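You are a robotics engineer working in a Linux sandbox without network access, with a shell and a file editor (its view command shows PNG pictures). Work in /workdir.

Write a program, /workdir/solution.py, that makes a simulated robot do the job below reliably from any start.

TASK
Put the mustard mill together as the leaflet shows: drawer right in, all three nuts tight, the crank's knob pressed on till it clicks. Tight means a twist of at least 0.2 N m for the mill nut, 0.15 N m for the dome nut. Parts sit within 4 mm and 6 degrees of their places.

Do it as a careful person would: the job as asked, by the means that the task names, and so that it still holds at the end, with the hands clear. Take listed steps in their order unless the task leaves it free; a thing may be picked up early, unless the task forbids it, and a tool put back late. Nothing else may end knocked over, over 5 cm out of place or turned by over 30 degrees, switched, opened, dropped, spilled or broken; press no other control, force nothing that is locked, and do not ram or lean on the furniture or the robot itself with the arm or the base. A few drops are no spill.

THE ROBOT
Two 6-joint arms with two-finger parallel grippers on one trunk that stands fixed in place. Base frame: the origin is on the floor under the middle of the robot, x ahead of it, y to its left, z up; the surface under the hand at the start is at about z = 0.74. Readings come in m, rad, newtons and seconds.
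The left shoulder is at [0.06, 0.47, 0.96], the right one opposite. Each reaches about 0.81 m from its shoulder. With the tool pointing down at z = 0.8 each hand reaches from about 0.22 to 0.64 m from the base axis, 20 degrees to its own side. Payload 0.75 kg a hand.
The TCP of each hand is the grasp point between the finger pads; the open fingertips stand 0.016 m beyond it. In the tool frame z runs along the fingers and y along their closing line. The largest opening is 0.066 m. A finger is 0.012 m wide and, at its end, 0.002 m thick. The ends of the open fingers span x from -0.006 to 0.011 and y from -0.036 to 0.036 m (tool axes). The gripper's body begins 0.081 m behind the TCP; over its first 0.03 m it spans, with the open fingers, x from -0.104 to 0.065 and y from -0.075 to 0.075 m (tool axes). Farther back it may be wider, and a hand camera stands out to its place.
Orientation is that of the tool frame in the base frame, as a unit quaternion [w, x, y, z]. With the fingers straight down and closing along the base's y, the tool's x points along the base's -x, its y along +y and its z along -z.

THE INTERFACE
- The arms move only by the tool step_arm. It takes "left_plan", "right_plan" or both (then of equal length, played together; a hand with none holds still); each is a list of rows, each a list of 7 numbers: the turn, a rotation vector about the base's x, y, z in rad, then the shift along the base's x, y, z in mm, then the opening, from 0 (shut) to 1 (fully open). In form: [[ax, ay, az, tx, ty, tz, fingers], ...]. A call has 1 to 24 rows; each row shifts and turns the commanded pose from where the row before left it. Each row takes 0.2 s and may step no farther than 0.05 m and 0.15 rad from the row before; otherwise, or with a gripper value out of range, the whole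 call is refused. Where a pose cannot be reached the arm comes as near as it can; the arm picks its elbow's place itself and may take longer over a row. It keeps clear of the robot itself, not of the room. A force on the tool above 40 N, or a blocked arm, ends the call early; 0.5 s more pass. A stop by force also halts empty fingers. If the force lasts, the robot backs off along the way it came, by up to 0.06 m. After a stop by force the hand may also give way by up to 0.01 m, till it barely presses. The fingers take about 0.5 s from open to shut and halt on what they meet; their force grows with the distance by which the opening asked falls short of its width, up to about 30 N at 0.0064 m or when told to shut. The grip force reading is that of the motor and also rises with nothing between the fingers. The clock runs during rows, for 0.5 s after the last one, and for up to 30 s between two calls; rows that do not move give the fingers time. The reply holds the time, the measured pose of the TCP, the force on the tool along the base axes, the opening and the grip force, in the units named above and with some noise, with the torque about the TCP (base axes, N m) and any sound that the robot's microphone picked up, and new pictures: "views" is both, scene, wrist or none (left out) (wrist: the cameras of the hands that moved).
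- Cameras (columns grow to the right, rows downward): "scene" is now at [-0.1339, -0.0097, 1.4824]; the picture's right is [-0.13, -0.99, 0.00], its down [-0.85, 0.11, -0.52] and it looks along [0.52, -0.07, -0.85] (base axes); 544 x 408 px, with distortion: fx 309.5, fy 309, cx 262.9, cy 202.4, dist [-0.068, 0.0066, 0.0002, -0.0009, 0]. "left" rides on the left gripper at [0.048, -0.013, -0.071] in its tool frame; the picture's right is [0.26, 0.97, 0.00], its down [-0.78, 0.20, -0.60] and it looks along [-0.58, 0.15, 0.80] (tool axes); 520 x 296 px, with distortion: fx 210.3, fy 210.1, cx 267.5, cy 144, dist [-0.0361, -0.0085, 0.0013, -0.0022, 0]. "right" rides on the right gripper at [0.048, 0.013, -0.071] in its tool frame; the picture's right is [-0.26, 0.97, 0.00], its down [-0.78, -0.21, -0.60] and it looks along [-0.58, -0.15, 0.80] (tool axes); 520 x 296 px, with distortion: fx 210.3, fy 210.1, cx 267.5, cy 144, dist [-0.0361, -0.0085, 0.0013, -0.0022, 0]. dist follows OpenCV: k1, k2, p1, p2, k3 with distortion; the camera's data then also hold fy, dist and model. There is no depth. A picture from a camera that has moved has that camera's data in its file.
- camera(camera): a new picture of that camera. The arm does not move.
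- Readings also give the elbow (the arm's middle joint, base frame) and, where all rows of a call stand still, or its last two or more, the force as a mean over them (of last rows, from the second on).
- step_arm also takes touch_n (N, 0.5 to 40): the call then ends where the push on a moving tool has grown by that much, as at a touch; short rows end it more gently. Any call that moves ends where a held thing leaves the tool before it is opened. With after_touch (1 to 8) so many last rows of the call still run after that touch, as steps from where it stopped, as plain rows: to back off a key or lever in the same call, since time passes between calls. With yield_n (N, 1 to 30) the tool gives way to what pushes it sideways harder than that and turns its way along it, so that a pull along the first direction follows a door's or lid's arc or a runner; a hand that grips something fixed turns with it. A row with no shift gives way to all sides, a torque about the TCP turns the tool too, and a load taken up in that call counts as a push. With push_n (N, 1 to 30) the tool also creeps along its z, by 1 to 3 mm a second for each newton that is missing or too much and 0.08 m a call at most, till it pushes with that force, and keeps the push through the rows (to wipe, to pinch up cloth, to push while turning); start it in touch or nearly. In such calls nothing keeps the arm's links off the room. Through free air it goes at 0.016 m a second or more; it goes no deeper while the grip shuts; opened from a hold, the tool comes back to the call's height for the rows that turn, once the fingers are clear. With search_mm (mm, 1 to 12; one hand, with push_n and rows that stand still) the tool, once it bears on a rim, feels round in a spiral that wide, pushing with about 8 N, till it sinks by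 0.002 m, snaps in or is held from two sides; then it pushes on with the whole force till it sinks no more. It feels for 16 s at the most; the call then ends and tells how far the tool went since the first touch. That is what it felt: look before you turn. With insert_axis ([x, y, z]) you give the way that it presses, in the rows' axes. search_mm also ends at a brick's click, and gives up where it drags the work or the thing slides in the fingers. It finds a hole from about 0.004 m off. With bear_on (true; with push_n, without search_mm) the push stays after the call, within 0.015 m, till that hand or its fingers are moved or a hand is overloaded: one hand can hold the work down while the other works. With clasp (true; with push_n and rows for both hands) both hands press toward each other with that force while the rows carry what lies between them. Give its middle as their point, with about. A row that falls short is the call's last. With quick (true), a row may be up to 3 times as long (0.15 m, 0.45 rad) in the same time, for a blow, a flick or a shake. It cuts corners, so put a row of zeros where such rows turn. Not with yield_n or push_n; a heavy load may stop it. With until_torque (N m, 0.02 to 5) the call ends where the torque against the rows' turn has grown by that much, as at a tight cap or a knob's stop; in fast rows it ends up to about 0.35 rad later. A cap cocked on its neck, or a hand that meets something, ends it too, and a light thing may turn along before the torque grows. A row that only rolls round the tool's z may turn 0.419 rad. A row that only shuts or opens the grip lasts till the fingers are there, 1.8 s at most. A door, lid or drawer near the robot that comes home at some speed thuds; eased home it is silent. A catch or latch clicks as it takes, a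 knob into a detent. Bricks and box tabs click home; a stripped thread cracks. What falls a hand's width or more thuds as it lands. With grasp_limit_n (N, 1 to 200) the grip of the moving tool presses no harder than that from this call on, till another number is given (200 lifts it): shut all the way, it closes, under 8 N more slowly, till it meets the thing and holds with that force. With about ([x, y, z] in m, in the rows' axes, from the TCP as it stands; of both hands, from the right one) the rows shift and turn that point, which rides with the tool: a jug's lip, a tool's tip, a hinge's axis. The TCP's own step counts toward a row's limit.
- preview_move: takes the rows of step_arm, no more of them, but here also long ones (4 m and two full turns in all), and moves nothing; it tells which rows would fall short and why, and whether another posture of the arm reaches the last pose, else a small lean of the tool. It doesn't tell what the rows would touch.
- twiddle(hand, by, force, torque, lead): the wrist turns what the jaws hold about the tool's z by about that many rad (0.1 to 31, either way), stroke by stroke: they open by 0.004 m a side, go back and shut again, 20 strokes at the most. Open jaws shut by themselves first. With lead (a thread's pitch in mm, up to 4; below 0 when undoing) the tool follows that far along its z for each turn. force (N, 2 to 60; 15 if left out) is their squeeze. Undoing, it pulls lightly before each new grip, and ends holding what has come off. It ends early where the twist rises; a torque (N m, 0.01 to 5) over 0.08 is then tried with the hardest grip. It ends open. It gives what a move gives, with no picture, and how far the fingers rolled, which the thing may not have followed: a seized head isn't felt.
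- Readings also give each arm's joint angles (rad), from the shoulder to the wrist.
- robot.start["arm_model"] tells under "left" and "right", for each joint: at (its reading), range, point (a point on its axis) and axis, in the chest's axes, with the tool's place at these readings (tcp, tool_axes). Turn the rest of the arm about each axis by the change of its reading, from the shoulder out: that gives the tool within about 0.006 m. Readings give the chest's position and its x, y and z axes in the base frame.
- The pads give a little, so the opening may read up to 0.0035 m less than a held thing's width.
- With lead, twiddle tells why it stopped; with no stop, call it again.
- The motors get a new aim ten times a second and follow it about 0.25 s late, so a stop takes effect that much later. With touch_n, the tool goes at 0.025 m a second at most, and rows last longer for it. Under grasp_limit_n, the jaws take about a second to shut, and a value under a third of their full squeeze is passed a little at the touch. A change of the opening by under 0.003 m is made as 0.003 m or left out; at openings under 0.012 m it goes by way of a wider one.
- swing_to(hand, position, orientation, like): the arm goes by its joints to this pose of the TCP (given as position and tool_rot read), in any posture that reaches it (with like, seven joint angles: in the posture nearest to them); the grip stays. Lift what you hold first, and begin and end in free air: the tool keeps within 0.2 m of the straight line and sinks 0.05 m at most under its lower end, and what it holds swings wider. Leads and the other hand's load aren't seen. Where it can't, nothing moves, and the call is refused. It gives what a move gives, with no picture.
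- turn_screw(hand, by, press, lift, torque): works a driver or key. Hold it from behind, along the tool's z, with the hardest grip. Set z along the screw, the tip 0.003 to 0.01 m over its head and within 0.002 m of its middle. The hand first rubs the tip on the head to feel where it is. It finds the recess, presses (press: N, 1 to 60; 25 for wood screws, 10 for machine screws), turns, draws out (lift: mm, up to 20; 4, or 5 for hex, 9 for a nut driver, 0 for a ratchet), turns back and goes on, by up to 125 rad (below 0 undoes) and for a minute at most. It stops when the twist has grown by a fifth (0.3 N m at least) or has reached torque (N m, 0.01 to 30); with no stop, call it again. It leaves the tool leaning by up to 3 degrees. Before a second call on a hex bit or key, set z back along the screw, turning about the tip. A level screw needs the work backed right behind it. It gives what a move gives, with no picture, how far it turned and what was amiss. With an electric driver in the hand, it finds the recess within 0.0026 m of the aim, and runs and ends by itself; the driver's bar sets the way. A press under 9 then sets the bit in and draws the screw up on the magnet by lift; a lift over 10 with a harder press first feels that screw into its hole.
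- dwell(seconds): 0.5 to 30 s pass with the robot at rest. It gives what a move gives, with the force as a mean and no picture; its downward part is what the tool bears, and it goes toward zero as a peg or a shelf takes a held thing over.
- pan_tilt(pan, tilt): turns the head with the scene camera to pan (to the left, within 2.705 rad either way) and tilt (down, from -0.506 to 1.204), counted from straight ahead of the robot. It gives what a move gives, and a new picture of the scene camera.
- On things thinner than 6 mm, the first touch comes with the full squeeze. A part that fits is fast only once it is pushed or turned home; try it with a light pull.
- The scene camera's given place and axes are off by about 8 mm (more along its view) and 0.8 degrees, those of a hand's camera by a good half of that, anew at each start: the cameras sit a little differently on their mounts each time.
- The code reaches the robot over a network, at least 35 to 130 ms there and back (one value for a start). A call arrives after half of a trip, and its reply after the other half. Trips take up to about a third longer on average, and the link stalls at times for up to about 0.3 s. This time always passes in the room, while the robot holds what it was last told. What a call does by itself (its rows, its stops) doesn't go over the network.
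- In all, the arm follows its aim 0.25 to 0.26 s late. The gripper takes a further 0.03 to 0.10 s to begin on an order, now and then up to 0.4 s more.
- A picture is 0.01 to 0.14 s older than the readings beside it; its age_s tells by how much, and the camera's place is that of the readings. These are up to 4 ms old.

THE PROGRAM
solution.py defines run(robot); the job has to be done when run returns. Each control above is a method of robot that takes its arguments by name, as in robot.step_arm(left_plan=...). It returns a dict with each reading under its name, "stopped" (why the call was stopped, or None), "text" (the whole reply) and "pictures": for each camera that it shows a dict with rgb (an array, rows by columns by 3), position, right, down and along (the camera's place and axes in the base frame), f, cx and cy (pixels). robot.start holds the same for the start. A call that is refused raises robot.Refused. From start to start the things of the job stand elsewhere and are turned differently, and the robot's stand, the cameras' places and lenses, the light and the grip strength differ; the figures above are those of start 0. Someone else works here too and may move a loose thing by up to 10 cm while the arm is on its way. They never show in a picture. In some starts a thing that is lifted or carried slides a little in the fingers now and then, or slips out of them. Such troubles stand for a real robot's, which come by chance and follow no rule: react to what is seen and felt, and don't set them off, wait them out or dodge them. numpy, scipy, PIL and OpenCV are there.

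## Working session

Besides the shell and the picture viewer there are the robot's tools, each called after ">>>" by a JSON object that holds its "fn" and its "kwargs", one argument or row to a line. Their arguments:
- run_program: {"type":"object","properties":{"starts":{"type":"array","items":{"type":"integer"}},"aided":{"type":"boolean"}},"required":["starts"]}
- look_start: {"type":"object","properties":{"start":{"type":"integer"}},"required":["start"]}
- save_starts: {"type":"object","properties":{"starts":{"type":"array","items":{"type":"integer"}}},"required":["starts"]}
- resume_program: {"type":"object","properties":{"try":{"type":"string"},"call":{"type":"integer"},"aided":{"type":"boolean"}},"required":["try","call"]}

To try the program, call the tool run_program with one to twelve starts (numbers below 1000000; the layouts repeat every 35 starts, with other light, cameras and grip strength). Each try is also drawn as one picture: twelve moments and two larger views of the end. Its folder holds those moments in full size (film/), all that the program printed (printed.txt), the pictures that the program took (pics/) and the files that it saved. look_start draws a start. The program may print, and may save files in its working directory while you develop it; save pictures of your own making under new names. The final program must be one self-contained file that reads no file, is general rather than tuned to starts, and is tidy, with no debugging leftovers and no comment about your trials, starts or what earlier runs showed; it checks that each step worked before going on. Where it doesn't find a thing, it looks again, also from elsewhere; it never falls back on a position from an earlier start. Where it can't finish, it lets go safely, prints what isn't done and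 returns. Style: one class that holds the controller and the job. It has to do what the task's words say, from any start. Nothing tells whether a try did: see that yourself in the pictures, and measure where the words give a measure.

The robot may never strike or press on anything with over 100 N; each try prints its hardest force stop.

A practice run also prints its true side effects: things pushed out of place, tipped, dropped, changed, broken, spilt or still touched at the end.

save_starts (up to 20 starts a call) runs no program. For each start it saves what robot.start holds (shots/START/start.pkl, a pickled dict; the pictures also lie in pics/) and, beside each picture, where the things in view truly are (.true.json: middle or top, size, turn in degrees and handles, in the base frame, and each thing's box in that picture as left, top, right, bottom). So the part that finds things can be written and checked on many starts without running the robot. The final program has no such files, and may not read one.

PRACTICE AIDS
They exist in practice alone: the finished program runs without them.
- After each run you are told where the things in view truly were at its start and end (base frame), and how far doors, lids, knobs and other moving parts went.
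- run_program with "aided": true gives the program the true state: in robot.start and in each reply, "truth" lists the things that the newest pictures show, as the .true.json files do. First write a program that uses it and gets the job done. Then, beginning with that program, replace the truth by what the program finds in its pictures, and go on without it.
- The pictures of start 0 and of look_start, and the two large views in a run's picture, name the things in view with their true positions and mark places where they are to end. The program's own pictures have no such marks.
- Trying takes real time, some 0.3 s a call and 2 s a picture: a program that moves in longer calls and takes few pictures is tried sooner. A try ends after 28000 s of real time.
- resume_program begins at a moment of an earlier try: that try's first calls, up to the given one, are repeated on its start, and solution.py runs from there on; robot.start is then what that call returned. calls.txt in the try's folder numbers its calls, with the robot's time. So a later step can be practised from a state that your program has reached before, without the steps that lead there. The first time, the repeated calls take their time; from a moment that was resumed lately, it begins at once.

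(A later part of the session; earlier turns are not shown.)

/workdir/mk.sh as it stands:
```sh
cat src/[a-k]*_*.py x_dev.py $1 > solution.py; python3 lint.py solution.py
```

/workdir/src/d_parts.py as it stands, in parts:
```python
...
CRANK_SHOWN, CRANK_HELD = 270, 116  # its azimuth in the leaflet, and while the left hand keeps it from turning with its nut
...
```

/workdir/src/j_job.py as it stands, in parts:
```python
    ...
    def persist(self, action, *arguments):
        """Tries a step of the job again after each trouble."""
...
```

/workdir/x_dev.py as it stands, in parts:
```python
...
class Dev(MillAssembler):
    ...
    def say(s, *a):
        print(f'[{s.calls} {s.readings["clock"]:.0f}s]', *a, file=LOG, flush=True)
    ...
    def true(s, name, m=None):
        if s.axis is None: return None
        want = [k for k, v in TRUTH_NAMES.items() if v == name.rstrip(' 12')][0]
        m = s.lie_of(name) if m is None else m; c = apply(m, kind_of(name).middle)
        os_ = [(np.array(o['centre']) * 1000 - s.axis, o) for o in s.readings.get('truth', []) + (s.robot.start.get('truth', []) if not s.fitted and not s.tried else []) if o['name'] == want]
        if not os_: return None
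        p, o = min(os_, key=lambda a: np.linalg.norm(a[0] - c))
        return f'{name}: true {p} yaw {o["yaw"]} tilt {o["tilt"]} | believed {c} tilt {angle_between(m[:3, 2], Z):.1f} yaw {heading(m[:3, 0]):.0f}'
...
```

```bash
cd /workdir && cat src/i_find.py x_dev.py ev.sh; cat src/c0_hand.py
```

```text
    # ------------------------------------------------------------ finding the mill and the parts

    def find_mill(self):
        """Finds the board and the leaflet with the head's camera, then the mill on the board with each hand's."""
        for hand in HANDS:
            self.take_command(hand)
            self.travel(hand)
        for pan, tilt in ((-0.1, 0.85), (-0.4, 0.95), (0.3, 0.95), (0.0, 0.65)):
            picture = picture_of(self.call('pan_tilt', pan=pan, tilt=tilt)['pictures']['scene'])
            board_, contrast = white_sheet(picture, inverse(picture.given), BOARD_TOP,
                                           lattice(range(300, 720, 7), range(-380, 380, 7), [748]), range(-15, 16, 3))
            if contrast > 0.25:
                break
        else:
            raise RuntimeError('the work board is not to be seen')
        self.believe('base', 'board', inverse(board_), adjoint(board_) @ doubt_of(np.eye(4), (0.3, 0.3, 2), (12, 12, 4)) @ adjoint(board_).T)
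        self.believe('scene camera', 'base', picture.given, doubt_of(np.eye(4), 0.6, (5, 5, 8)))
        for name in ('board', 'mill'):
            self.observe('scene', picture, name)
        view = inverse(self.where('scene camera'))
        self.leaflet = moved(LEAFLET, white_sheet(picture, view, SHEET, lattice(range(170, 320, 5), range(-200, 200, 5), [0]), range(-20, 21, 2))[0])
        for hand in HANDS:
            sightings = (seen for seen in self.survey([hand], MILL_SKIN[::40] * (1.2, 1.2, 1), 6, 0) if 'mill' in seen)
            if len(list(itertools.islice(sightings, 2))) < 2:
                raise RuntimeError(f"the {hand} hand's camera does not find the mill")

    def survey(self, hands, spots, most, enough):
        """Takes pictures from above, each from where it shows most of the spots not well seen so far; yields what each showed."""
        solids, options = self.obstacles()[0], []
        places = lattice(range(-280, 121, 80), range(-400, 401, 80), [190]) + self.chance.uniform(-20, 20, 3) * (1, 1, 0)
        for hand, place, azimuth, lean in itertools.product(hands, places, range(0, 360, 30), (0, 25)):
            tool = pose(place, aimed(azimuth, lean))
            camera, cost = tool @ self.poses[hand + ' camera'], strain(self.joints_to(hand, tool))
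            if cost < 2.5:
                rays = spots - camera[:3, 3]
                ahead = rays @ camera[:3, :3]
                shown = (np.abs(ahead[:, :2]) < ahead[:, 2:] * (1.15, 0.62)).all(1)
                shown &= cast(moved(fingers(WIDEST, grow=3), tool), camera[:3, 3], rays)[0] > 1
                options.append((hand, tool, shown * np.minimum(300 / np.linalg.norm(rays, axis=1), 1) ** 3 * (1 - cost / 10)))
        wanted = np.where(ground_under(spots)[:, 2] < 0, 0.5, 1)
        while options and most:
            hand, tool, worth = options.pop(np.argmax([worth @ wanted for _, _, worth in options]))
            if worth @ wanted < enough:
                return
            if self.burden(hand, [(backed(tool, -25), WIDEST)], self.obstacles()) == np.inf:
                continue
            if min(self.clearance(hand, self.joints_to(hand, tool), gripper(WIDEST), self.obstacles(hand=OTHER[hand]))) < 60:
                self.travel(OTHER[hand])
            self.arms[hand].opening = WIDEST
            self.travel(hand, tool)
            seen = self.look(hand)
            eye = self.where(hand + ' camera')[:3, 3]
            rays = spots - eye
            wanted = wanted * (1 - 0.7 * worth * ((1 - cast(solids, eye, rays)[0]) * np.linalg.norm(rays, axis=1) < 25))
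            options = [option for option in options if apart(option[1], tool)[0] > 90]
            most -= 1
            yield seen

    def lie_of(self, name):
        """A part's pose over the board."""
        return inverse(self.where('board')) @ self.where(name)

    def best_find(self, name, guesses, studies, sway=None):
        furniture, sort = moved(self.furniture([name]), inverse(self.where('board'))), sort_of(name)
        finds = [refined(sort, m, sway or (10 if sort == 'crank' or 0.1 < abs(m[2, 2]) < 0.9 else 0.5), studies, furniture) for m in guesses]
        self.note_finds(name, finds)
        return max(finds, key=lambda find: find.score, default=Find(0, None, None))

    def search(self, names, region, lasts):
        """Surveys a region and takes each part to be where it fits best, the plain cases first; gives the scores."""
        spots = lattice(np.arange(*region[:2], 35) + 10, np.arange(*region[2:], 35) + 10, [10])
        views = [self.view for _ in self.survey(HANDS, spots, 16, 4)]
        studies, scores = [study_of(view, moved(self.furniture(), inverse(self.where('board')))) for view in views], {}
        for least, name in itertools.product((0.9, 0.5), names):
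            if name not in scores and studies:
                guesses = [lasts[name]] if name in lasts else []
                find = self.best_find(name, guesses + list(itertools.islice(proposals(sort_of(name), studies, region), 7)), studies)
                if find.score > least:
                    scores[name] = find.score
                    self.parts.add(name)
                    self.believe(name, 'board', find.pose, find.doubt + doubt_of(pose(kind_of(name).middle), 1, 1))
                    for study in studies:
                        take_in(study, moved(bare(kind_of(name).shape), find.pose))
        return scores

    def inspect(self, name):
        """Looks closely at a part from two sides and settles how it lies; tells whether it is there."""
        middle, m, views = kind_of(name).middle, self.lie_of(name), []
        target, across = apply(self.where(name), middle), m[:3, 1]
        for _ in range(2):
            for hand in sorted(HANDS, key=lambda hand: np.linalg.norm(self.where(hand + ' shoulder')[:3, 3] - target)):
                self.travel(OTHER[hand])
                if self.post(hand, target, across, 25, 50):
                    self.look(hand)
                    views.append(self.view)
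                    across = (target - self.where(hand + ' camera')[:3, 3]) * (1, 1, 0)
                    break
        if not views:
            return True
        studies = [study_of(view, moved(self.furniture([name]), inverse(self.where('board')))) for view in views]
        flat = m @ turned_about(middle, turn_between(Z, m[2, :3])) if m[2, 2] > 0.8 else m
        guesses = [m, flat] + [flat @ turned_about(middle, turn(axis, 15)) for axis in (X, -X, Y, -Y)]
        finds = [self.best_find(name, guesses, studies, 6)]
        if name == 'knob' and m[2, 2] < 0.8:
            finds.append(self.best_find(name, [finds[0].pose @ turned_about(middle, turn(Y, 180))], studies, 6))
            self.note('HOLE', [(f.score, hole_shown(f.pose, views)) for f in finds])
            finds.sort(key=lambda find: -find.score - 3 * hole_shown(find.pose, views))
        find = self.best_find(name, [finds[0].pose], studies, 3)
        if find.score > 0.7:
            self.believe(name, 'board', find.pose, find.doubt + doubt_of(pose(middle), 1, 1))
        return find.score > 0.7

    def find_parts(self):
        """Searches for the parts that are missing: round where they were last, then all over the table and from other places."""
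        lasts = {name: self.lie_of(name) for name in PARTS if name in self.poses}
        for attempt in range(5):
            missing, region = [name for name in PARTS if name not in self.parts], SEARCHED
            if not missing:
                return
            if attempt < 2 and all(name in self.poses for name in missing):
                places = np.array([apply(lasts.get(name, self.lie_of(name)), kind_of(name).middle)[:2] for name in missing])
                region = np.stack([places.min(0) - 125, places.max(0) + 125], 1).ravel()
            for name, score in self.search(missing, region, lasts).items():
                plain = score > 1 and name not in ('crank', 'bridge') and abs(self.poses[name][2, 2]) > 0.99
                if not plain and not self.inspect(name):
                    self.parts.remove(name)
        if len(self.parts) < len(PARTS):
            raise RuntimeError(f"the {' and the '.join(sorted(set(PARTS) - self.parts))} cannot be found")



import pickle, time, os, traceback, sys
np.set_printoptions(precision=1, suppress=True, linewidth=200)
TRUTH_NAMES = {'mill drawer': 'drawer', 'grinding ring': 'ring', 'grinding cone': 'cone', 'brass hopper': 'hopper', 'black pillar': 'pillar',
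               'mill bridge': 'bridge', 'mill nut': 'mill nut', 'red crank': 'crank', 'dome nut': 'dome nut', 'crank knob': 'knob'}
LOG = open('log.txt', 'w')
DRV = open(LOG.name.replace('log.txt', 'drives.pkl'), 'wb')
class Dev(MillAssembler):
    calls = 0; shots = 0; loud = 1; _all = []; _line = []; _dots = []; axis = None
    def __init__(s, robot):
        super().__init__(robot)
        body = [o for o in robot.start.get('truth', []) if o['name'] == 'mill body']
        if body: s.axis = np.array([body[0]['centre'][0] * 1000 + 28, body[0]['centre'][1] * 1000, 748])
    def say(s, *a):
        print(f'[{s.calls} {s.readings["clock"]:.0f}s]', *a, file=LOG, flush=True)
    def note(s, *a, truth=()):
        if a[0] == 'TROUBLE': a = (*a, [f'{f.name}:{f.lineno}' for f in traceback.extract_tb(a[1].__traceback__)[1:] if f.name not in ('call',)][:7])
        s.say(*a, *[str(s.true(n)).split('|')[0] for n in truth])
    def note_finds(s, name, finds):
        out = []
        for f in sorted(finds, key=lambda f: -f.score):
            if all((mismatch(kind_of(name), f.pose, g.pose) > (4, 6)).any() for g in out): out.append(f)
        s.say('FINDS', name, ' | '.join(f'{f.score:.2f} {apply(f.pose, kind_of(name).middle).round().astype(int)} t{angle_between(f.pose[:3, 2], Z):.0f} y{heading(f.pose[:3, 0 if f.pose[2, 2] > .9 else 2]):.0f}' for f in out[:3]), '||', str(s.true(name, out[0].pose)).split('|')[0].split(':')[-1] if out else '')
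    def call(s, control, **k):
        s.calls += 1
        r = super().call(control, **k)
        extra = {key: v for key, v in r.items() if not key.startswith(('left_', 'right_', 'chest', 'head', 'left joints', 'right joints')) and key not in ('clock', 'text', 'pictures', 'truth', 'taken', 'stops so far') and v}
        if extra: s.say('REPLY', extra)
        return r
    def snap(s, camera):
        s.shots += 1
        return super().snap(camera)
    def measure(s, camera, picture, name, but=()):
        out = super().measure(camera, picture, name, but); s._all.append(out[0])
        return out
    def observe(s, camera, picture, name, but=()):
        before = inverse(s.where(camera + ' camera')) @ s.where(name)
        around = s.scenery(camera, [name, *s.members(name, but)])
        shape = s.shape_of(name, but); s._all = []
        ok = super().observe(camera, picture, name, but); f = s._all[0]
        if len(s._all) > 1 and s._all[1].match > max(f.match + 0.1, 0.45 if name != 'mill' else 0.6): f = s._all[1]; s.say('JUMP', name, round(s._all[0].match, 2))
        mid = pose(kind_of(name).middle if name in s.parts else TOP * Z * (name == 'mill'))
        d = apart(before @ mid, f.view @ mid)
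        if f.count: s._line.append(f'{name}{"" if ok else "!"} {f.match:.2f}/{f.count:.0f} {d[0]:.1f}mm {d[1]:.1f}d')
        sm = visible_edges(picture, moved(shape, f.view), around)
        if len(sm.points):
            pl, w = edge_candidates(picture, sm, 2)
            s._dots.append((sm.pixels, (np.minimum(2 * w, 1) * np.exp(-.5 * (pl / .8) ** 2)).max(1)))
        s._pic = picture
        return ok
    def look(s, hand, *names):
        s._line = []; s._dots = []
        seen = super().look(hand, *names)
        s.say('look', hand[0], '; '.join(s._line))
        ok, png = cv2.imencode('.png', s._pic.rgb.astype(np.uint8))
        pickle.dump(dict(png=png, dots=s._dots, label='; '.join(s._line), lens=s._pic.lens, camera=s.view.camera, hands=tuple(s.view.hands), board=s.where('board'), leaflet=tuple(s.leaflet),
                         parts={n: s.where(n) for n in s.parts}, truth=s.readings.get('truth'), axis=s.axis), open(f'fit_{s.calls:04d}.pkl', 'wb'))
        return seen
    def checkpoint(s, tag):
        d = {k: v for k, v in s.__dict__.items() if k not in ('robot', '_pic', 'view', '_all', '_dots', '_line')}
        d['leaflet'] = tuple(s.leaflet); d['readings'] = {k: v for k, v in s.readings.items() if k != 'pictures'}
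        d['arms'] = {h: {**a.__dict__, 'way_back': a.way_back and tuple(a.way_back)} for h, a in s.arms.items()}
        pickle.dump(d, open(f'ck_{tag}.pkl', 'wb')); s.say('CHECKPOINT', tag, 'call', s.calls, 'shots', s.shots, 'cpu', round(time.process_time()))
    @classmethod
    def restore(cls, robot, path):
        s = cls.__new__(cls); s.__dict__.update(pickle.load(open(path, 'rb'))); s.leaflet = Shape(*s.leaflet); s.robot = robot
        s.arms = {h: SimpleNamespace(**{**a, 'way_back': a['way_back'] and Step(*a['way_back'])}) for h, a in s.arms.items()}
        s.readings.update(robot.start); s.resumed = True
        return s
    resumed = False
    def find_mill(s):
        if not s.resumed: super().find_mill(); s.say('MILL', inverse(s.where('base'))[:3, 3], s.axis); s.checkpoint('mill')
    def find_parts(s):
        n = s.calls; super().find_parts()
        if s.calls > n: s.checkpoint(f'found{s.calls}')
    def true(s, name, m=None):
        if s.axis is None: return None
        want = [k for k, v in TRUTH_NAMES.items() if v == name.rstrip(' 12')][0]
        m = s.lie_of(name) if m is None else m; c = apply(m, kind_of(name).middle)
        os_ = [(np.array(o['centre']) * 1000 - s.axis, o) for o in s.readings.get('truth', []) + (s.robot.start.get('truth', []) if not s.fitted and not s.tried else []) if o['name'] == want]
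        if not os_: return None
        p, o = min(os_, key=lambda a: np.linalg.norm(a[0] - c))
        return f'{name}: true {p} yaw {o["yaw"]} tilt {o["tilt"]} | believed {c} tilt {angle_between(m[:3, 2], Z):.1f} yaw {heading(m[:3, 0]):.0f}'
    def inspect(s, name):
        s.say('INSPECT', name); return super().inspect(name)
    def move(s, c):
        T = c.seat @ kind_of(c.name).holds[c.number].tool; P = s.where(c.name) @ c.taken
        s.say('PLAN', c.name, c.hand, c.step.on, c.seat[:3, 3], f'cost {c.cost:.1f} pick az {heading(P[:3, 2]):.0f} lean {angle_between(P[:3, 2], -Z):.0f} place az {heading(T[:3, 2]):.0f} lean {angle_between(T[:3, 2], -Z):.0f}')
        super().move(c); s.say('MOVED', s.true(c.name), np.array(s.shortfall(c.name))); s.checkpoint(f'moved{s.calls}')
    def lift(s, hand):
        s.say('width', s.width(hand)); super().lift(hand)
    def secure(s, name):
        super().secure(name); s.checkpoint(name.replace(' ', ''))
    def point_crank(s):
        super().point_crank(); s.say('POINTED', s.true('crank')); s.checkpoint(f'pointed{s.calls}')
    def post(s, hand, target, *a, **k):
        ok = super().post(hand, target, *a, **k); T = s.where(hand)
        s.say('post', ok, hand, f'az {heading(T[:3, 2]):.0f} lean {angle_between(T[:3, 2], -Z):.0f} back {np.linalg.norm(T[:3, 3] - target):.0f}'); return ok
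    def pass_gate(s, name, seat, step, gate, *a):
        n = s.calls; super().pass_gate(name, seat, step, gate, *a); s.say('PASSED', name, round(gate), 'calls', s.calls - n)
    def slide(s, hand, tool, *a, **k):
        super().slide(hand, tool, *a, **k)
        n = s.arms[hand].load
        if n: s.say('   at', s.where(n)[:3, 3], 'miss', s.where(n)[:3, 3] - (tool @ s.poses[n])[:3, 3], f'tilt {angle_between(s.where(n)[:3, 2], Z):.1f} yaw {heading(s.where(n)[:3, 0]):.1f}', 'F', np.array(s.readings[hand + '_force']))
    def drive(s, hand, path, free=True, force=(0, 0, 0)):
        arm = s.arms[hand]; q0, a0 = arm.joints.copy(), arm.aim.copy()
        super().drive(hand, path, free, force)
        pickle.dump(dict(call=s.calls, hand=hand, q0=q0, aim0=a0, wanted=np.array(path[-1]), rows=len(path), aim=arm.aim, q=arm.joints.copy(), sides=arm.sides.copy(), free=free,
                         load=arm.load, F=s.readings[hand + '_force'], T=s.readings[hand + '_ft_torque'], width=s.width(hand)), DRV); DRV.flush()
    def set_opening(s, hand, opening):
        n = s.calls; super().set_opening(hand, opening)
        if s.calls > n + 1 or not opening and not 21.5 < s.width(hand) < 26.2: s.say('opening', opening, 'calls', s.calls - n, 'width', round(s.width(hand), 1), 'force', s.readings[hand + '_gripper_force'])
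# usage: ev.sh run [pattern]   main events
grep -h "${2:-PLAN\|TROUBLE\|MOVED\|REPLY\|LEAD\|PRESS\|POINTED\|friction}" runs/$1/log.txt | sed 's/  */ /g; s/\[ /[/g; s/; the commanded pose is now the measured one//; s/ believed / b /; s/stopped in row/row/' | cut -c1-${3:-170}


# ---------------------------------------------------------------- the gripper, in the tool's frame

PAD, WIDEST = np.array([4.5, 0.0, 8.0]), 66.0
FINGER_BEND = ((9.5, 14.2, 0.1, 1.5), (-0.3, 14.2, 0.1, 1.5), (20.1, -38.7, 5.3, 24.9), (-30.4, -68.7, 8.5, 24.9),
               (20.0, -80.0, 9.5, 24.9))
KNUCKLE = ((19, -39, 5.3, 25.5), (27.2, -46, 5.3, 25.5), (29.5, -52, 5.3, 25.5), (28, -57, 5.3, 25.5), (20, -64, 5.3, 25.5))


def finger_corners(outline_, width, side, grow=0.0):
    """The outline's points are (x, z, inner y, outer y), with y counted from the pad."""
    return np.array([(x + grow * np.sign(x - PAD[0]), side * (width / 2 + y), z + grow * (z > 0))
                     for x, z, inner, outer in outline_ for y in (inner - grow, outer + grow)])


def fingers(width, colour=FINGER, grow=0.0):
    """Both fingers at this opening, with the edges that the hand's camera sees."""
    parts = []
    for side in (1, -1):
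        wedge = finger_corners(FINGER_BEND, width, side, grow)
        parts += [block(wedge, colour), block(finger_corners(KNUCKLE, width, side), FINGER),
                  line(wedge[0], wedge[2], spacing=1.1), line(wedge[1], wedge[5]), line(wedge[2], wedge[6], spacing=3)]
    return join(*parts)


def solid(corners):
    """A convex obstacle, with its corners as points."""
    corners = np.asarray(corners, float)
    return join(block(corners, FINGER), edges(corners, 0 * corners, 0))


def cuboid(*spans):
    return solid(list(itertools.product(*spans)))


@functools.cache
def gripper(width):
    """All of the hand that could touch something, with a margin round its body."""
    tips = [finger_corners(FINGER_BEND, width, side) for side in (1, -1)]
    return join(*(solid(tip + np.outer(tip[:, 2] > 0, 1.5 * Z)) for tip in tips),
                *(solid(finger_corners(KNUCKLE, width, side)) for side in (1, -1)),
                cuboid((-30, 30), (-80, 80), (-115, -77)), cuboid((25, 68), (-38, 38), (-110, -58)),
                cuboid((-109, -25), (-32, 32), (-125, -77)), cuboid((-42, 42), (-42, 42), (-235, -110)))


@functools.cache
def hand_skin(width):
    """Points all over the hand."""
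    body = gripper(width)
    grid = np.stack(np.meshgrid(*(np.arange(a, b, 7.0) for a, b in zip(body.points.min(0), body.points.max(0)))), -1).reshape(-1, 3)
    depth = np.min([(planes[:, :3] @ grid.T + planes[:, 3:]).max(0) for planes, _, _ in body.blocks], 0)
    return np.concatenate([body.points, grid[np.abs(depth) < 3.5]])
```

```bash
cd /workdir && while pgrep -f t_dry.py >/dev/null; do sleep 10; [ $SECONDS -gt 560 ] && break; done; cat dry_a.txt dry_b.txt | cut -c1-260
```

```text
(no output)
```

```bash
cd /workdir && pgrep -fa t_dry; ls -la dry_a.txt dry_b.txt; cat t_plan.py | head -50; top -bn1 | head -12
```

```text
-rw-r--r-- 1 agent agent   0 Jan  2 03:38 dry_a.txt
-rw-r--r-- 1 agent agent 188 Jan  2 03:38 dry_b.txt
import sys,pickle,time,glob,json
exec(open('/workdir/solution.py').read().replace("open('log.txt', 'w')","open('/dev/null','w')"))
class R: pass
def setup(k):
    r=R(); r.start=pickle.load(open(f'shots/{k}/start.pkl','rb'))
    T=json.load(open(glob.glob(f'shots/{k}/pics/*scene.true.json')[0])); T=T if isinstance(T,list) else T['things']
    r.start['truth']=T; s=Dev(r); s.believe('base','board',pose(-s.axis),np.eye(6))
    for o in T:
        c=np.array(o['centre'])*1000-s.axis
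        if 'leaflet' in o['name']: s.leaflet=moved(LEAFLET,pose(c*(1,1,0),turn(Z,o['yaw']+90)))
        if o['name'] not in TRUTH_NAMES: continue
        name=TRUTH_NAMES[o['name']]
        if name in ('pillar','mill nut'): name+=' 2' if name+' 1' in s.parts else ' 1'
        Rm=turn(Z,o['yaw']+(90 if name in ('drawer','bridge') else 0)); opts=[Rm]; K=kind_of(name)
        if o['tilt']>30: opts=[Rm@turn(X,o['tilt'])]
        elif o['tilt']: opts=[Rm@turn(a,g*o['tilt']) for a in (Y,X) for g in (-1,1)]
        gs=[pose(c,q)@pose(-K.middle) for q in opts]
        s.parts.add(name); s.believe(name,'board',max(gs,key=lambda g:min(apply(g,K.skin)[:,2].min(),gap(FIXTURES,apply(g,K.skin)))),np.eye(6))
    for h in HANDS: s.arms[h].joints=PARKED.copy(); s.poses[h+' joints']=tool_at(PARKED)
    return s
if sys.argv[0].endswith('t_plan.py'):
  for k in map(int,sys.argv[1:]):
    s=setup(k); out=[]; t0=time.time()
    for sort in STEPS:
        for i in range(7):
            names=[n for n in PARTS if sort_of(n)==sort and n not in s.fitted and n in s.parts]
            if not names: break
            c=cheapest(s.plan(n) for n in names)
            if not c: out.append(sort+':NONE'); name=names[0]; m=s.step_for(name).seats[0]; fin=True
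            else:
                name,m,fin=c.name,c.seat,c.step.on!='board'
                out.append(f'{name[:2]}:{c.hand[0]}{c.cost:.0f}'+('' if fin else f'>({m[0,3]:.0f},{m[1,3]:.0f})'))
            if fin and sort=='mill nut': m=raised(m,NUT_Z-m[2,3])
            s.believe(name,None,m,np.eye(6))
            if fin: s.fitted.append(name)
        if sort=='dome nut': s.believe('crank',None,pose(CRANK_Z*Z,turn(Z,270)),np.eye(6))
    print(k,s.axis[:2].astype(int),' '.join(out),f'{time.time()-t0:.0f}s',flush=True)
top - 03:38:57 up 22:23,  0 users,  load average: 1.02, 1.21, 0.91
Tasks: 81 total, 3 running, 78 sleep, 0 d-sleep, 0 stopped, 0 zombie
%Cpu(s): 97.6 us,  2.4 sy,  0.0 ni,  0.0 id,  0.0 wa,  0.0 hi,  0.0 si,  0.0 st 
MiB Mem :   3984.7 total,   3142.5 free,    520.6 used,    595.0 buff/cache     
MiB Swap:      0.0 total,      0.0 free,      0.0 used.   3464.1 avail Mem 

  PID USER      PR  NI    VIRT    RES    SHR S  %CPU  %MEM     TIME+ COMMAND
13276 agent     20   0  426372 112660  54820 R  99.0   2.8   0:26.46 python3.13
13279 agent     20   0  427344 113736  54872 R  99.0   2.8   0:26.78 python3.13
    1 root      10 -10   67252  14784  10044 S   4.9   0.4   4:34.99 process_a+
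    2 root      20   0       0      0      0 S   0.0   0.0   0:00.01 kthreadd
    3 root      20   0       0      0      0 S   0.0   0.0   0:00.00 pool_work+
```

```bash
cd /workdir && for i in $(seq 1 56); do pgrep -f "t_dry.py [0-9]" >/dev/null || break; sleep 10; done; cat dry_a.txt dry_b.txt | cut -c1-260
```

```text
0 [510 -67] 3617 arc r15:150|arc l45:105|CRANK l mill 8.0 pick 127/45 place -50/45|lead l45,0:4/3|arc r50:90|lead l45,0:18/40|lead r45,-30:18/24|lead r45,0:9/8|press r[30, 15]:2.7 31s OK
1 [560 -17] 3554 nopost drawer|arc r50:125|arc l50:110|CRANK l mill 8.7 pick 8/45 place -50/45|lead l70,0:11/10|arc r50:95|lead l45,0:20/40|lead r45,-15:23/22|press r[30, 25]:4.6 27s OK
2 [ 510 -117] 3791 arc r0:150|arc r25:135|CRANK l board 8.8 pick 13/6 place 0/0|CRANK r mill 5.7 pick 105/38 place -15/38|lead l45,0:11/10|arc r45:95|lead l45,0:15/40|lead r45,-30:19/27|lead r45,0:11/10|press r[285, 0]:1.4 28s OK
3 [510 -67] 3659 arc r15:150|arc l45:105|CRANK l board 13.9 pick 72/23 place 0/0|CRANK l mill 7.0 pick -110/45 place -50/45|lead l45,0:11/10|arc r50:95|lead l45,0:18/40|lead r45,-30:18/24|lead r45,0:9/8|press r[30, 15]:2.7 24s OK
4 [560 -17] 3556 nopost drawer|arc r50:125|arc l50:110|CRANK l mill 9.2 pick 43/52 place -50/52|lead l70,0:11/10|arc r50:95|lead l45,0:20/40|lead r45,-15:23/22|press r[30, 25]:4.6 26s OK
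5 [560 -17] 3519 arc r50:125|arc l50:110|CRANK l mill 7.2 pick -19/52 place -50/52|lead l70,0:11/10|arc r50:95|lead l45,0:20/40|lead r45,-15:23/22|press r[30, 25]:4.6 25s OK
6 [ 460 -117] 3659 nopost drawer|arc r0:150|arc r15:150|CRANK l mill 6.7 pick 72/46 place -60/52|lead l70,0:8/7|arc r0:150|lead r45,30:20/40|lead r70,30:15/22|lead r45,0:10/9|press r[30, 0]:0.8 34s OK
7 [510 -17] 3654 arc r40:150|arc l45:135|CRANK l mill 5.7 pick -162/38 place -45/38|lead l45,0:11/10|arc r50:85|lead l45,0:21/40|lead r45,-15:22/21|press r[45, 15]:3.5 32s OK
8 [560 -17] 3535 nopost drawer|arc r50:125|arc l50:110|CRANK l mill 6.0 pick 135/43 place -50/45|lead l70,0:11/10|arc r50:95|lead l45,0:20/40|lead r45,-15:23/22|press r[30, 25]:4.6 24s OK
9 [560 -17] 3521 arc r50:125|arc l50:110|CRANK l mill 6.1 pick -105/48 place -40/52|lead l70,0:3/2|arc r50:95|lead l45,0:20/40|lead r45,-15:23/22|press r[30, 25]:4.6 24s OK
10 [560 -17] 3510 nopost drawer|arc r50:125|arc l50:110|CRANK l mill 6.7 pick 123/49 place -50/52|lead l70,0:11/10|arc r50:95|lead l45,0:20/40|lead r45,-15:23/22|press r[30, 25]:4.6 25s OK
11 [ 510 -117] 4087 arc r0:150|arc r25:135|CRANK l board 9.7 pick -106/11 place 0/0|CRANK r mill 5.5 pick 105/25 place -15/25|lead l45,0:11/10|arc r45:95|lead l45,0:15/40|lead r45,-30:19/27|lead r45,0:11/10|press r[285, 0]:1.4 36s OK
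12 [ 510 -117] 3825 arc r0:150|arc r25:135|CRANK l board 8.3 pick -61/7 place 0/0|CRANK r mill 5.5 pick 105/25 place -15/25|lead l45,0:11/10|arc r45:95|lead l45,0:15/40|lead r45,-30:19/27|lead r45,0:11/10|press r[285, 0]:1.4 33s OK
13 [510 -67] 3517 arc r15:150|arc l45:105|CRANK l mill 5.7 pick -142/39 place -50/45|lead l70,15:4/3|arc r25:125|lead l45,0:18/40|lead r45,-30:18/24|lead r45,0:9/8|press r[30, 15]:2.7 27s OK
14 [560 -17] 3659 arc r50:125|arc l50:110|CRANK l mill 9.4 pick 104/45 place -40/45|lead l70,0:4/3|arc r50:95|lead l45,0:20/40|lead r45,-15:23/22|press r[30, 25]:4.6 26s OK
15 [560 -17] 3738 arc r50:125|arc l50:110|CRANK l mill 6.3 pick -16/52 place -40/52|lead l70,0:3/2|arc r50:95|lead l45,0:20/40|lead r45,-15:23/22|press r[30, 25]:4.6 27s OK
16 [ 510 -167] 3929 arc r0:150|arc r15:150|CRANK l board 9.2 pick 0/0 place 0/0|CRANK r mill 4.5 pick -62/0 place 0/0|lead l45,0:9/8|arc r45:100|lead r45,30:18/40|lead r70,30:15/24|lead r45,0:12/11|press r[30, 0]:1.0 29s OK
17 [560 -17] 3516 arc r50:125|arc l50:110|CRANK l mill 8.0 pick -148/45 place -50/45|lead l70,0:11/10|arc r50:95|lead l45,0:20/40|lead r45,-15:23/22|press r[30, 25]:4.6 23s OK
18 [560 -17] 3502 nopost drawer|arc r50:125|arc l50:110|CRANK l mill 4.2 pick 70/52 place -50/52|lead l70,0:11/10|arc r50:95|lead l45,0:20/40|lead r45,-15:23/22|press r[30, 25]:4.6 25s OK
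19 [560 -17] 3485 nopost drawer|arc r50:125|arc l50:110|CRANK l mill 4.2 pick -43/51 place -40/45|lead l70,0:3/2|arc r50:95|lead l45,0:20/40|lead r45,-15:23/22|press r[30, 25]:4.6 25s OK
20 [ 410 -167] 3758 arc r0:150|arc r0:150|CRANK l board 7.0 pick -109/6 place 0/0|CRANK r mill 3.7 pick -37/0 place 0/0|lead l45,15:4/3|arc r30:130|lead r45,15:23/40|lead r70,15:13/19|lead r70,-15:9/8|press r[30, 0]:0.7 37s OK
21 [560 -17] 3661 arc r50:125|arc l50:110|CRANK l mill 7.8 pick 44/45 place -50/45|lead l70,0:11/10|arc r50:95|lead l45,0:20/40|lead r45,-15:23/22|press r[30, 25]:4.6 23s OK
22 [560 -17] 3450 arc r50:125|arc l50:110|CRANK l mill 9.9 pick 44/42 place -45/38|lead l70,0:3/2|arc r50:95|lead l45,0:20/40|lead r45,-15:23/22|press r[30, 25]:4.6 24s OK
23 [560 -17] 3554 nopost drawer|arc r50:125|arc l50:110|CRANK l mill 8.9 pick 39/45 place -50/52|lead l70,0:11/10|arc r50:95|lead l45,0:20/40|lead r45,-15:23/22|press r[30, 25]:4.6 25s OK
24 [510 -67] 3730 arc r15:150|arc l45:105|CRANK l board 11.8 pick 0/0 place 0/0|CRANK l mill 7.0 pick -110/45 place -50/45|lead l45,0:11/10|arc r50:95|lead l45,0:18/40|lead r45,-30:18/24|lead r45,0:9/8|press r[30, 15]:2.7 31s OK
25 [560 -17] 3482 nopost drawer|arc r50:125|arc l50:110|CRANK l mill 8.3 pick -139/38 place -45/38|lead l70,0:3/2|arc r50:95|lead l45,0:20/40|lead r45,-15:23/22|press r[30, 25]:4.6 25s OK
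26 [560 -67] 3683 arc r30:140|arc l50:80|CRANK l mill 11.5 pick -30/52 place -50/52|lead l45,0:11/10|arc r50:80|lead l45,0:16/40|lead r45,0:27/26|press r[30, 25]:3.8 26s OK
27 [560 -17] 3741 arc r50:125|arc l50:110|CRANK l mill 7.0 pick 80/52 place -50/52|lead l70,0:11/10|arc r50:95|lead l45,0:20/40|lead r45,-15:23/22|press r[30, 25]:4.6 31s OK
28 [560 -17] 3627 nopost drawer|arc r50:125|arc l50:110|CRANK l mill 4.6 pick 102/51 place -40/45|lead l70,0:4/3|arc r50:95|lead l45,0:20/40|lead r45,-15:23/22|press r[30, 25]:4.6 26s OK
29 [560 -67] 3679 arc r30:140|arc l50:80|CRANK l mill 10.2 pick 49/52 place -50/52|lead l45,0:11/10|arc r50:80|lead l45,0:16/40|lead r45,0:27/26|press r[30, 25]:3.8 29s OK
30 [560 -17] 3739 nopost drawer|arc r50:125|arc l50:110|CRANK l mill 5.1 pick 100/52 place -50/52|lead l70,0:11/10|arc r50:95|lead l45,0:20/40|lead r45,-15:23/22|press r[30, 25]:4.6 30s OK
31 [ 510 -167] 3785 arc r0:150|arc r15:150|CRANK r mill 3.7 pick 54/32 place 92/38|lead l58,30:4/3|arc r40:95|lead r45,30:18/40|lead r70,30:15/24|lead r45,0:12/11|press r[30, 0]:1.0 31s OK
32 [460 -17] 3533 arc r0:150|arc l25:150|CRANK l mill 4.6 pick 37/37 place -55/38|lead l70,15:4/3|arc r25:125|lead l45,0:22/40|lead r45,-30:15/20|lead r45,0:8/7|press r[255, 0]:2.4 31s OK
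33 [560 -17] 3673 arc r50:125|arc l50:110|CRANK l board 12.6 pick 26/17 place 0/0|CRANK l mill 6.8 pick -70/52 place -40/52|lead l70,0:4/3|arc r50:95|lead l45,0:20/40|lead r45,-15:23/22|press r[30, 25]:4.6 30s OK
34 [560 -17] 3623 arc r50:125|arc l50:110|CRANK l mill 7.1 pick -120/52 place -50/52|lead l70,0:11/10|arc r50:95|lead l45,0:20/40|lead r45,-15:23/22|press r[30, 25]:4.6 24s OK
```

```bash
cd /workdir && cat > f6.py <<'EOF'
def run(robot):
    s = Dev(robot)
    try:
        s.persist(s.find_mill)
        for sort in ('drawer', 'ring', 'cone', 'pillar', 'bridge', 'crank'):
            s.persist(s.put_on, sort)
        s.persist(s.lead_crank, CRANK_HELD, ['left'])
        s.say('END', s.true('crank'))
        s.persist(s.recover)
        print('short job done')
    except Exception: traceback.print_exc(file=sys.stdout, limit=-3)
    print('calls', s.calls, 'cpu', round(time.process_time()))
EOF
sh mk.sh f6.py
```

```text
(no output)
```

>>> {"fn": "run_program", "kwargs": {
  "starts": [71,74,79,96,73,47,55,50],
  "aided": true
}}

```text
start 71: the program ran to its end; ended at 1366 s after 542 calls; force stops 0; side effects: none; picture: runs/048_start71/film.png
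truly, at the start (base frame, m): mill drawer middle [0.414, 0.133, 0.766], turned -90.0 degrees; grinding ring middle [0.367, -0.192, 0.761], turned -166.0 degrees; grinding cone middle [0.38, -0.074, 0.809], turned 6.0 degrees; brass hopper middle [0.575, 0.148, 0.773], turned -90.0 degrees; black pillar middle [0.602, -0.163, 0.777], turned -96.0 degrees; black pillar middle [0.633, -0.122, 0.777], turned -2.0 degrees; mill bridge middle [0.51, 0.273, 0.76], turned -90.0 degrees; red crank middle [0.414, 0.218, 0.761], turned -152.0 degrees; mill nut middle [0.513, -0.134, 0.755], turned -134.0 degrees; mill nut middle [0.47, -0.291, 0.755], turned -19.0 degrees; dome nut middle [0.433, -0.176, 0.757], turned 30.0 degrees; crank knob middle [0.356, -0.273, 0.761], turned 0.0 degrees; mill work board middle [0.49, -0.017, 0.752], turned -90.0 degrees; mill body middle [0.532, -0.017, 0.821], turned -90.0 degrees
truly, at the end (base frame, m): mill drawer middle [0.536, -0.018, 0.778], turned -90.0 degrees; grinding ring middle [0.559, -0.018, 0.82], turned 162.0 degrees; grinding cone middle [0.559, -0.017, 0.86], turned -99.0 degrees; brass hopper middle [0.575, 0.148, 0.773], turned -90.0 degrees; black pillar middle [0.602, -0.163, 0.777], turned -96.0 degrees; black pillar middle [0.56, -0.071, 0.844], turned -50.0 degrees; mill bridge middle [0.51, 0.273, 0.76], turned -90.0 degrees; red crank middle [0.414, 0.218, 0.761], turned -151.0 degrees; mill nut middle [0.513, -0.134, 0.755], turned -134.0 degrees; mill nut middle [0.47, -0.291, 0.755], turned -18.0 degrees; dome nut middle [0.433, -0.176, 0.757], turned 30.0 degrees; crank knob middle [0.356, -0.273, 0.761], turned 0.0 degrees; mill body middle [0.532, -0.017, 0.821], turned -90.0 degrees; mill work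 board middle [0.49, -0.017, 0.752], turned -90.0 degrees; mustard mill leaflet middle [0.804, 0.006, 0.873], turned -85.0 degrees
Trouble: no hand can bring the pillar to its place.
Trouble: no hand can bring the pillar to its place.
Trouble: no hand can bring the pillar to its place.
Trouble: no hand can bring the pillar to its place.
Trouble: no hand can bring the pillar to its place.
Trouble: no hand can bring the pillar to its place.
Trouble: no hand can bring the pillar to its place.
Traceback (most recent call last):
  File "solution.py", line 2080, in run
    s.persist(s.put_on, sort)
    ~~~~~~~~~^^^^^^^^^^^^^^^^
  File "solution.py", line 1936, in persist
    raise RuntimeError('the trouble lasts')
RuntimeError: the trouble lasts
calls 542 cpu 322

start 74: the program ran to its end; ended at 727 s after 390 calls; force stops 0; side effects: none; picture: runs/048_start74/film.png
truly, at the start (base frame, m): mill drawer middle [0.414, 0.133, 0.766], turned -90.0 degrees; grinding ring middle [0.376, -0.18, 0.761], turned -64.0 degrees; grinding cone middle [0.371, -0.066, 0.809], turned -7.0 degrees; brass hopper middle [0.599, 0.148, 0.773], turned -94.0 degrees; black pillar middle [0.616, -0.249, 0.777], turned -176.0 degrees; black pillar middle [0.6, -0.172, 0.777], turned -165.0 degrees; mill bridge middle [0.51, 0.273, 0.76], turned -90.0 degrees; red crank middle [0.36, 0.263, 0.761], turned -117.0 degrees; mill nut middle [0.51, -0.252, 0.755], turned -90.0 degrees; mill nut middle [0.542, -0.369, 0.755], turned -83.0 degrees; dome nut middle [0.459, -0.244, 0.757], turned -10.0 degrees; crank knob middle [0.373, -0.282, 0.761], turned -84.0 degrees; mill work board middle [0.49, -0.017, 0.752], turned -90.0 degrees; mill body middle [0.532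, -0.017, 0.821], turned -90.0 degrees
truly, at the end (base frame, m): mill drawer middle [0.536, -0.018, 0.778], turned -90.0 degrees; grinding ring middle [0.559, -0.016, 0.82], turned -81.0 degrees; grinding cone middle [0.559, -0.017, 0.86], turned -123.0 degrees; brass hopper middle [0.599, 0.148, 0.773], turned -94.0 degrees; black pillar middle [0.56, -0.071, 0.844], turned 168.0 degrees; black pillar middle [0.56, 0.038, 0.844], turned 150.0 degrees; mill bridge middle [0.56, -0.016, 0.878], turned -90.0 degrees; red crank middle [0.541, 0.018, 0.909], turned 117.0 degrees; mill nut middle [0.51, -0.252, 0.755], turned -90.0 degrees; mill nut middle [0.542, -0.369, 0.755], turned -83.0 degrees; dome nut middle [0.459, -0.244, 0.757], turned -10.0 degrees; crank knob middle [0.373, -0.283, 0.761], turned -84.0 degrees
short job done
calls 390 cpu 110

start 79: the program ran to its end; ended at 951 s after 437 calls; force stops 0; side effects: none; picture: runs/048_start79/film.png
truly, at the start (base frame, m): mill drawer middle [0.386, 0.098, 0.766], turned 172.0 degrees; grinding ring middle [0.395, -0.167, 0.761], turned -90.0 degrees; grinding cone middle [0.537, -0.18, 0.809], turned 147.0 degrees; brass hopper middle [0.575, 0.148, 0.773], turned -90.0 degrees; black pillar middle [0.643, -0.243, 0.777], turned -96.0 degrees; black pillar middle [0.752, -0.271, 0.769], turned -88.0 degrees; mill bridge middle [0.51, 0.273, 0.76], turned -90.0 degrees; red crank middle [0.442, 0.247, 0.767], turned 67.0 degrees; mill nut middle [0.551, -0.275, 0.755], turned -87.0 degrees; mill nut middle [0.553, -0.318, 0.755], turned 4.0 degrees; dome nut middle [0.47, -0.242, 0.757], turned -42.0 degrees; crank knob middle [0.362, -0.313, 0.761], turned -43.0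 degrees; mill work board middle [0.49, -0.017, 0.752], turned -90.0 degrees; mill body middle [0.532, -0.017, 0.821], turned -90.0 degrees
truly, at the end (base frame, m): mill drawer middle [0.536, -0.018, 0.778], turned -90.0 degrees; grinding ring middle [0.56, -0.018, 0.82], turned -121.0 degrees; grinding cone middle [0.561, -0.017, 0.86], turned 79.0 degrees; brass hopper middle [0.575, 0.148, 0.773], turned -90.0 degrees; black pillar middle [0.561, -0.071, 0.844], turned -96.0 degrees; black pillar middle [0.561, 0.037, 0.844], turned -87.0 degrees; mill bridge middle [0.56, -0.017, 0.878], turned -90.0 degrees; red crank middle [0.447, 0.244, 0.766], turned 64.0 degrees; mill nut middle [0.551, -0.275, 0.755], turned -87.0 degrees; mill nut middle [0.553, -0.318, 0.755], turned 4.0 degrees; dome nut middle [0.47, -0.242, 0.757], turned -42.0 degrees; crank knob middle [0.363, -0.314, 0.761], turned -43.0 degrees; mill work board middle [0.49, -0.017, 0.752], turned -90.0 degrees; mill body middle [0.532, -0.017, 0.821], turned -90.0 degrees; mustard mill leaflet middle [0.806, 0.023, 0.873], turned -81.0 degrees
Trouble: the crank is not where it was.
Trouble: no hand can bring the crank to its place.
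Trouble: no hand can bring the crank to its place.
Trouble: no hand can bring the crank to its place.
Trouble: no hand can bring the crank to its place.
Trouble: no hand can bring the crank to its place.
Trouble: no hand can bring the crank to its place.
Traceback (most recent call last):
  File "solution.py", line 2080, in run
    s.persist(s.put_on, sort)
    ~~~~~~~~~^^^^^^^^^^^^^^^^
  File "solution.py", line 1936, in persist
    raise RuntimeError('the trouble lasts')
RuntimeError: the trouble lasts
calls 437 cpu 179

start 96: the program ran to its end; ended at 801 s after 428 calls; force stops 0; side effects: none; picture: runs/048_start96/film.png
truly, at the start (base frame, m): mill drawer middle [0.404, 0.096, 0.766], turned -163.0 degrees; grinding ring middle [0.536, -0.349, 0.761], turned -84.0 degrees; grinding cone middle [0.453, -0.393, 0.809], turned -13.0 degrees; brass hopper middle [0.599, 0.227, 0.773], turned 68.0 degrees; black pillar middle [0.638, -0.176, 0.777], turned -85.0 degrees; black pillar middle [0.599, -0.215, 0.777], turned -152.0 degrees; mill bridge middle [0.51, 0.223, 0.76], turned -90.0 degrees; red crank middle [0.43, 0.275, 0.761], turned 170.0 degrees; mill nut middle [0.489, -0.28, 0.755], turned -67.0 degrees; mill nut middle [0.535, -0.418, 0.755], turned -16.0 degrees; dome nut middle [0.433, -0.246, 0.757], turned -163.0 degrees; crank knob middle [0.35, -0.385, 0.761], turned -70.0 degrees; mill work board middle [0.49, -0.067, 0.752], turned -90.0 degrees; mill body middle [0.532, -0.067, 0.821], turned -90.0 degrees
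truly, at the end (base frame, m): mill drawer middle [0.536, -0.066, 0.778], turned -90.0 degrees; grinding ring middle [0.56, -0.068, 0.82], turned -18.0 degrees; grinding cone middle [0.559, -0.067, 0.86], turned -123.0 degrees; brass hopper middle [0.599, 0.227, 0.773], turned 68.0 degrees; black pillar middle [0.56, -0.013, 0.844], turned -108.0 degrees; black pillar middle [0.56, -0.121, 0.844], turned -150.0 degrees; mill bridge middle [0.559, -0.067, 0.878], turned -90.0 degrees; red crank middle [0.541, -0.032, 0.909], turned 117.0 degrees; mill nut middle [0.489, -0.28, 0.755], turned -67.0 degrees; mill nut middle [0.535, -0.418, 0.755], turned -16.0 degrees; dome nut middle [0.433, -0.246, 0.757], turned -163.0 degrees; crank knob middle [0.35, -0.386, 0.761], turned -70.0 degrees
Trouble: the crank is not seen in the hand.
short job done
calls 428 cpu 129

start 73: the program ran to its end; ended at 726 s after 388 calls; force stops 0; side effects: none; picture: runs/048_start73/film.png
truly, at the start (base frame, m): mill drawer middle [0.347, 0.089, 0.766], turned 49.0 degrees; grinding ring middle [0.316, -0.121, 0.761], turned 43.0 degrees; grinding cone middle [0.524, -0.384, 0.809], turned 52.0 degrees; brass hopper middle [0.551, 0.232, 0.773], turned -31.0 degrees; black pillar middle [0.563, -0.299, 0.777], turned 134.0 degrees; black pillar middle [0.668, -0.338, 0.769], turned 165.0 degrees; mill bridge middle [0.46, 0.223, 0.76], turned -90.0 degrees; red crank middle [0.356, 0.229, 0.765], turned 162.0 degrees; mill nut middle [0.417, -0.277, 0.755], turned 47.0 degrees; mill nut middle [0.398, -0.394, 0.755], turned -31.0 degrees; dome nut middle [0.365, -0.252, 0.757], turned 114.0 degrees; crank knob middle [0.295, -0.403, 0.761],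 turned 23.0 degrees; mill body middle [0.482, -0.067, 0.821], turned -90.0 degrees; mill work board middle [0.44, -0.067, 0.752], turned -90.0 degrees
truly, at the end (base frame, m): mill drawer middle [0.486, -0.066, 0.778], turned -90.0 degrees; grinding ring middle [0.51, -0.066, 0.82], turned -95.0 degrees; grinding cone middle [0.51, -0.066, 0.86], turned 169.0 degrees; brass hopper middle [0.551, 0.232, 0.773], turned -31.0 degrees; black pillar middle [0.51, -0.121, 0.844], turned 180.0 degrees; black pillar middle [0.51, -0.012, 0.844], turned 153.0 degrees; mill bridge middle [0.51, -0.067, 0.878], turned -90.0 degrees; red crank middle [0.493, -0.031, 0.912], turned 116.0 degrees; mill nut middle [0.417, -0.277, 0.755], turned 47.0 degrees; mill nut middle [0.398, -0.394, 0.755], turned -31.0 degrees; dome nut middle [0.365, -0.252, 0.757], turned 114.0 degrees; crank knob middle [0.296, -0.403, 0.761], turned 23.0 degrees
short job done
calls 388 cpu 116

start 47: the program ran to its end; ended at 663 s after 354 calls; force stops 0; side effects: none; picture: runs/048_start47/film.png
truly, at the start (base frame, m): mill drawer middle [0.353, 0.047, 0.766], turned -58.0 degrees; grinding ring middle [0.335, -0.237, 0.761], turned 12.0 degrees; grinding cone middle [0.303, -0.057, 0.809], turned -73.0 degrees; brass hopper middle [0.553, 0.114, 0.773], turned 172.0 degrees; black pillar middle [0.538, -0.284, 0.777], turned 18.0 degrees; black pillar middle [0.543, -0.322, 0.777], turned 176.0 degrees; mill bridge middle [0.46, 0.173, 0.76], turned -90.0 degrees; red crank middle [0.37, 0.209, 0.767], turned 119.0 degrees; mill nut middle [0.452, -0.39, 0.755], turned 127.0 degrees; mill nut middle [0.471, -0.455, 0.755], turned 120.0 degrees;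 dome nut middle [0.411, -0.314, 0.757], turned -109.0 degrees; crank knob middle [0.34, -0.444, 0.761], turned -33.0 degrees; mill body middle [0.482, -0.117, 0.821], turned -90.0 degrees; mill work board middle [0.44, -0.117, 0.752], turned -90.0 degrees
truly, at the end (base frame, m): mill drawer middle [0.486, -0.116, 0.778], turned -90.0 degrees; grinding ring middle [0.51, -0.116, 0.82], turned 73.0 degrees; grinding cone middle [0.509, -0.117, 0.86], turned 176.0 degrees; brass hopper middle [0.553, 0.114, 0.773], turned 172.0 degrees; black pillar middle [0.51, -0.063, 0.844], turned -56.0 degrees; black pillar middle [0.51, -0.17, 0.844], turned 117.0 degrees; mill bridge middle [0.51, -0.116, 0.878], turned -90.0 degrees; red crank middle [0.492, -0.081, 0.909], turned 116.0 degrees; mill nut middle [0.452, -0.39, 0.755], turned 127.0 degrees; mill nut middle [0.471, -0.455, 0.755], turned 120.0 degrees; dome nut middle [0.411, -0.314, 0.757], turned -109.0 degrees; crank knob middle [0.34, -0.444, 0.761], turned -33.0 degrees
short job done
calls 354 cpu 104

start 55: the program ran to its end; ended at 846 s after 425 calls; force stops 0; side effects: none; picture: runs/048_start55/film.png
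truly, at the start (base frame, m): mill drawer middle [0.271, -0.023, 0.766], turned 93.0 degrees; grinding ring middle [0.221, -0.146, 0.761], turned 176.0 degrees; grinding cone middle [0.221, -0.272, 0.809], turned 109.0 degrees; brass hopper middle [0.437, 0.014, 0.773], turned 166.0 degrees; black pillar middle [0.457, -0.348, 0.777], turned 69.0 degrees; black pillar middle [0.48, -0.429, 0.777], turned 65.0 degrees; mill bridge middle [0.36, 0.123, 0.76], turned -90.0 degrees; red crank middle [0.292, 0.18, 0.765], turned -109.0 degrees; mill nut middle [0.391, -0.395, 0.755], turned -111.0 degrees; mill nut middle [0.383, -0.48, 0.755], turned -140.0 degrees; dome nut middle [0.307, -0.401, 0.757], turned 99.0 degrees; crank knob middle [0.269, -0.494, 0.761], turned -26.0 degrees; mill body middle [0.382, -0.167, 0.821], turned -90.0 degrees; mill work board middle [0.34, -0.167, 0.752], turned -90.0 degrees; mustard mill leaflet middle [0.637, -0.126, 0.873], turned -87.0 degrees
truly, at the end (base frame, m): mill drawer middle [0.386, -0.166, 0.778], turned -90.0 degrees; grinding ring middle [0.41, -0.167, 0.82], turned -9.0 degrees; grinding cone middle [0.409, -0.166, 0.86], turned 115.0 degrees; brass hopper middle [0.437, 0.014, 0.773], turned 166.0 degrees; black pillar middle [0.411, -0.221, 0.844], turned 67.0 degrees; black pillar middle [0.41, -0.112, 0.844], turned 6.0 degrees; mill bridge middle [0.41, -0.167, 0.878], turned 90.0 degrees; red crank middle [0.393, -0.131, 0.909], turned 115.0 degrees; mill nut middle [0.391, -0.395, 0.755], turned -111.0 degrees; mill nut middle [0.383, -0.48, 0.755], turned -140.0 degrees; dome nut middle [0.307, -0.401, 0.757], turned 99.0 degrees; crank knob middle [0.269, -0.494, 0.761], turned -25.0 degrees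; steel tray middle [0.41, 0.605, 0.751], turned -90.0 degrees
Trouble: the right arm stopped in row 1 (right hand): the held thing left the tool; the commanded pose is now the measured one.
short job done
calls 425 cpu 133

start 50: the program ran to its end; ended at 727 s after 396 calls; force stops 0; side effects: none; picture: runs/048_start50/film.png
truly, at the start (base frame, m): mill drawer middle [0.419, 0.152, 0.766], turned 100.0 degrees; grinding ring middle [0.414, -0.215, 0.761], turned -174.0 degrees; grinding cone middle [0.389, -0.092, 0.809], turned -107.0 degrees; brass hopper middle [0.594, 0.285, 0.773], turned 21.0 degrees; black pillar middle [0.598, -0.202, 0.777], turned 106.0 degrees; black pillar middle [0.582, -0.149, 0.777], turned -97.0 degrees; mill bridge middle [0.51, 0.273, 0.76], turned -90.0 degrees; red crank middle [0.407, 0.297, 0.768], turned 143.0 degrees; mill nut middle [0.514, -0.209, 0.755], turned -127.0 degrees; mill nut middle [0.464, -0.319, 0.755], turned 10.0 degrees; dome nut middle [0.389, -0.276, 0.757], turned 58.0 degrees; crank knob middle [0.366, -0.369, 0.761], turned -71.0 degrees; mill work board middle [0.49, -0.017, 0.752], turned -90.0 degrees; mill body middle [0.532, -0.017, 0.821], turned -90.0 degrees
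truly, at the end (base frame, m): mill drawer middle [0.536, -0.016, 0.778], turned -90.0 degrees; grinding ring middle [0.559, -0.016, 0.82], turned 173.0 degrees; grinding cone middle [0.559, -0.017, 0.86], turned 118.0 degrees; brass hopper middle [0.594, 0.285, 0.773], turned 22.0 degrees; black pillar middle [0.56, -0.07, 0.844], turned 90.0 degrees; black pillar middle [0.56, 0.037, 0.844], turned -140.0 degrees; mill bridge middle [0.56, -0.017, 0.878], turned -90.0 degrees; red crank middle [0.541, 0.018, 0.909], turned 118.0 degrees; mill nut middle [0.514, -0.209, 0.755], turned -127.0 degrees; mill nut middle [0.464, -0.319, 0.755], turned 10.0 degrees; dome nut middle [0.389, -0.276, 0.757], turned 58.0 degrees; crank knob middle [0.366, -0.37, 0.761], turned -71.0 degrees
short job done
calls 396 cpu 116
```

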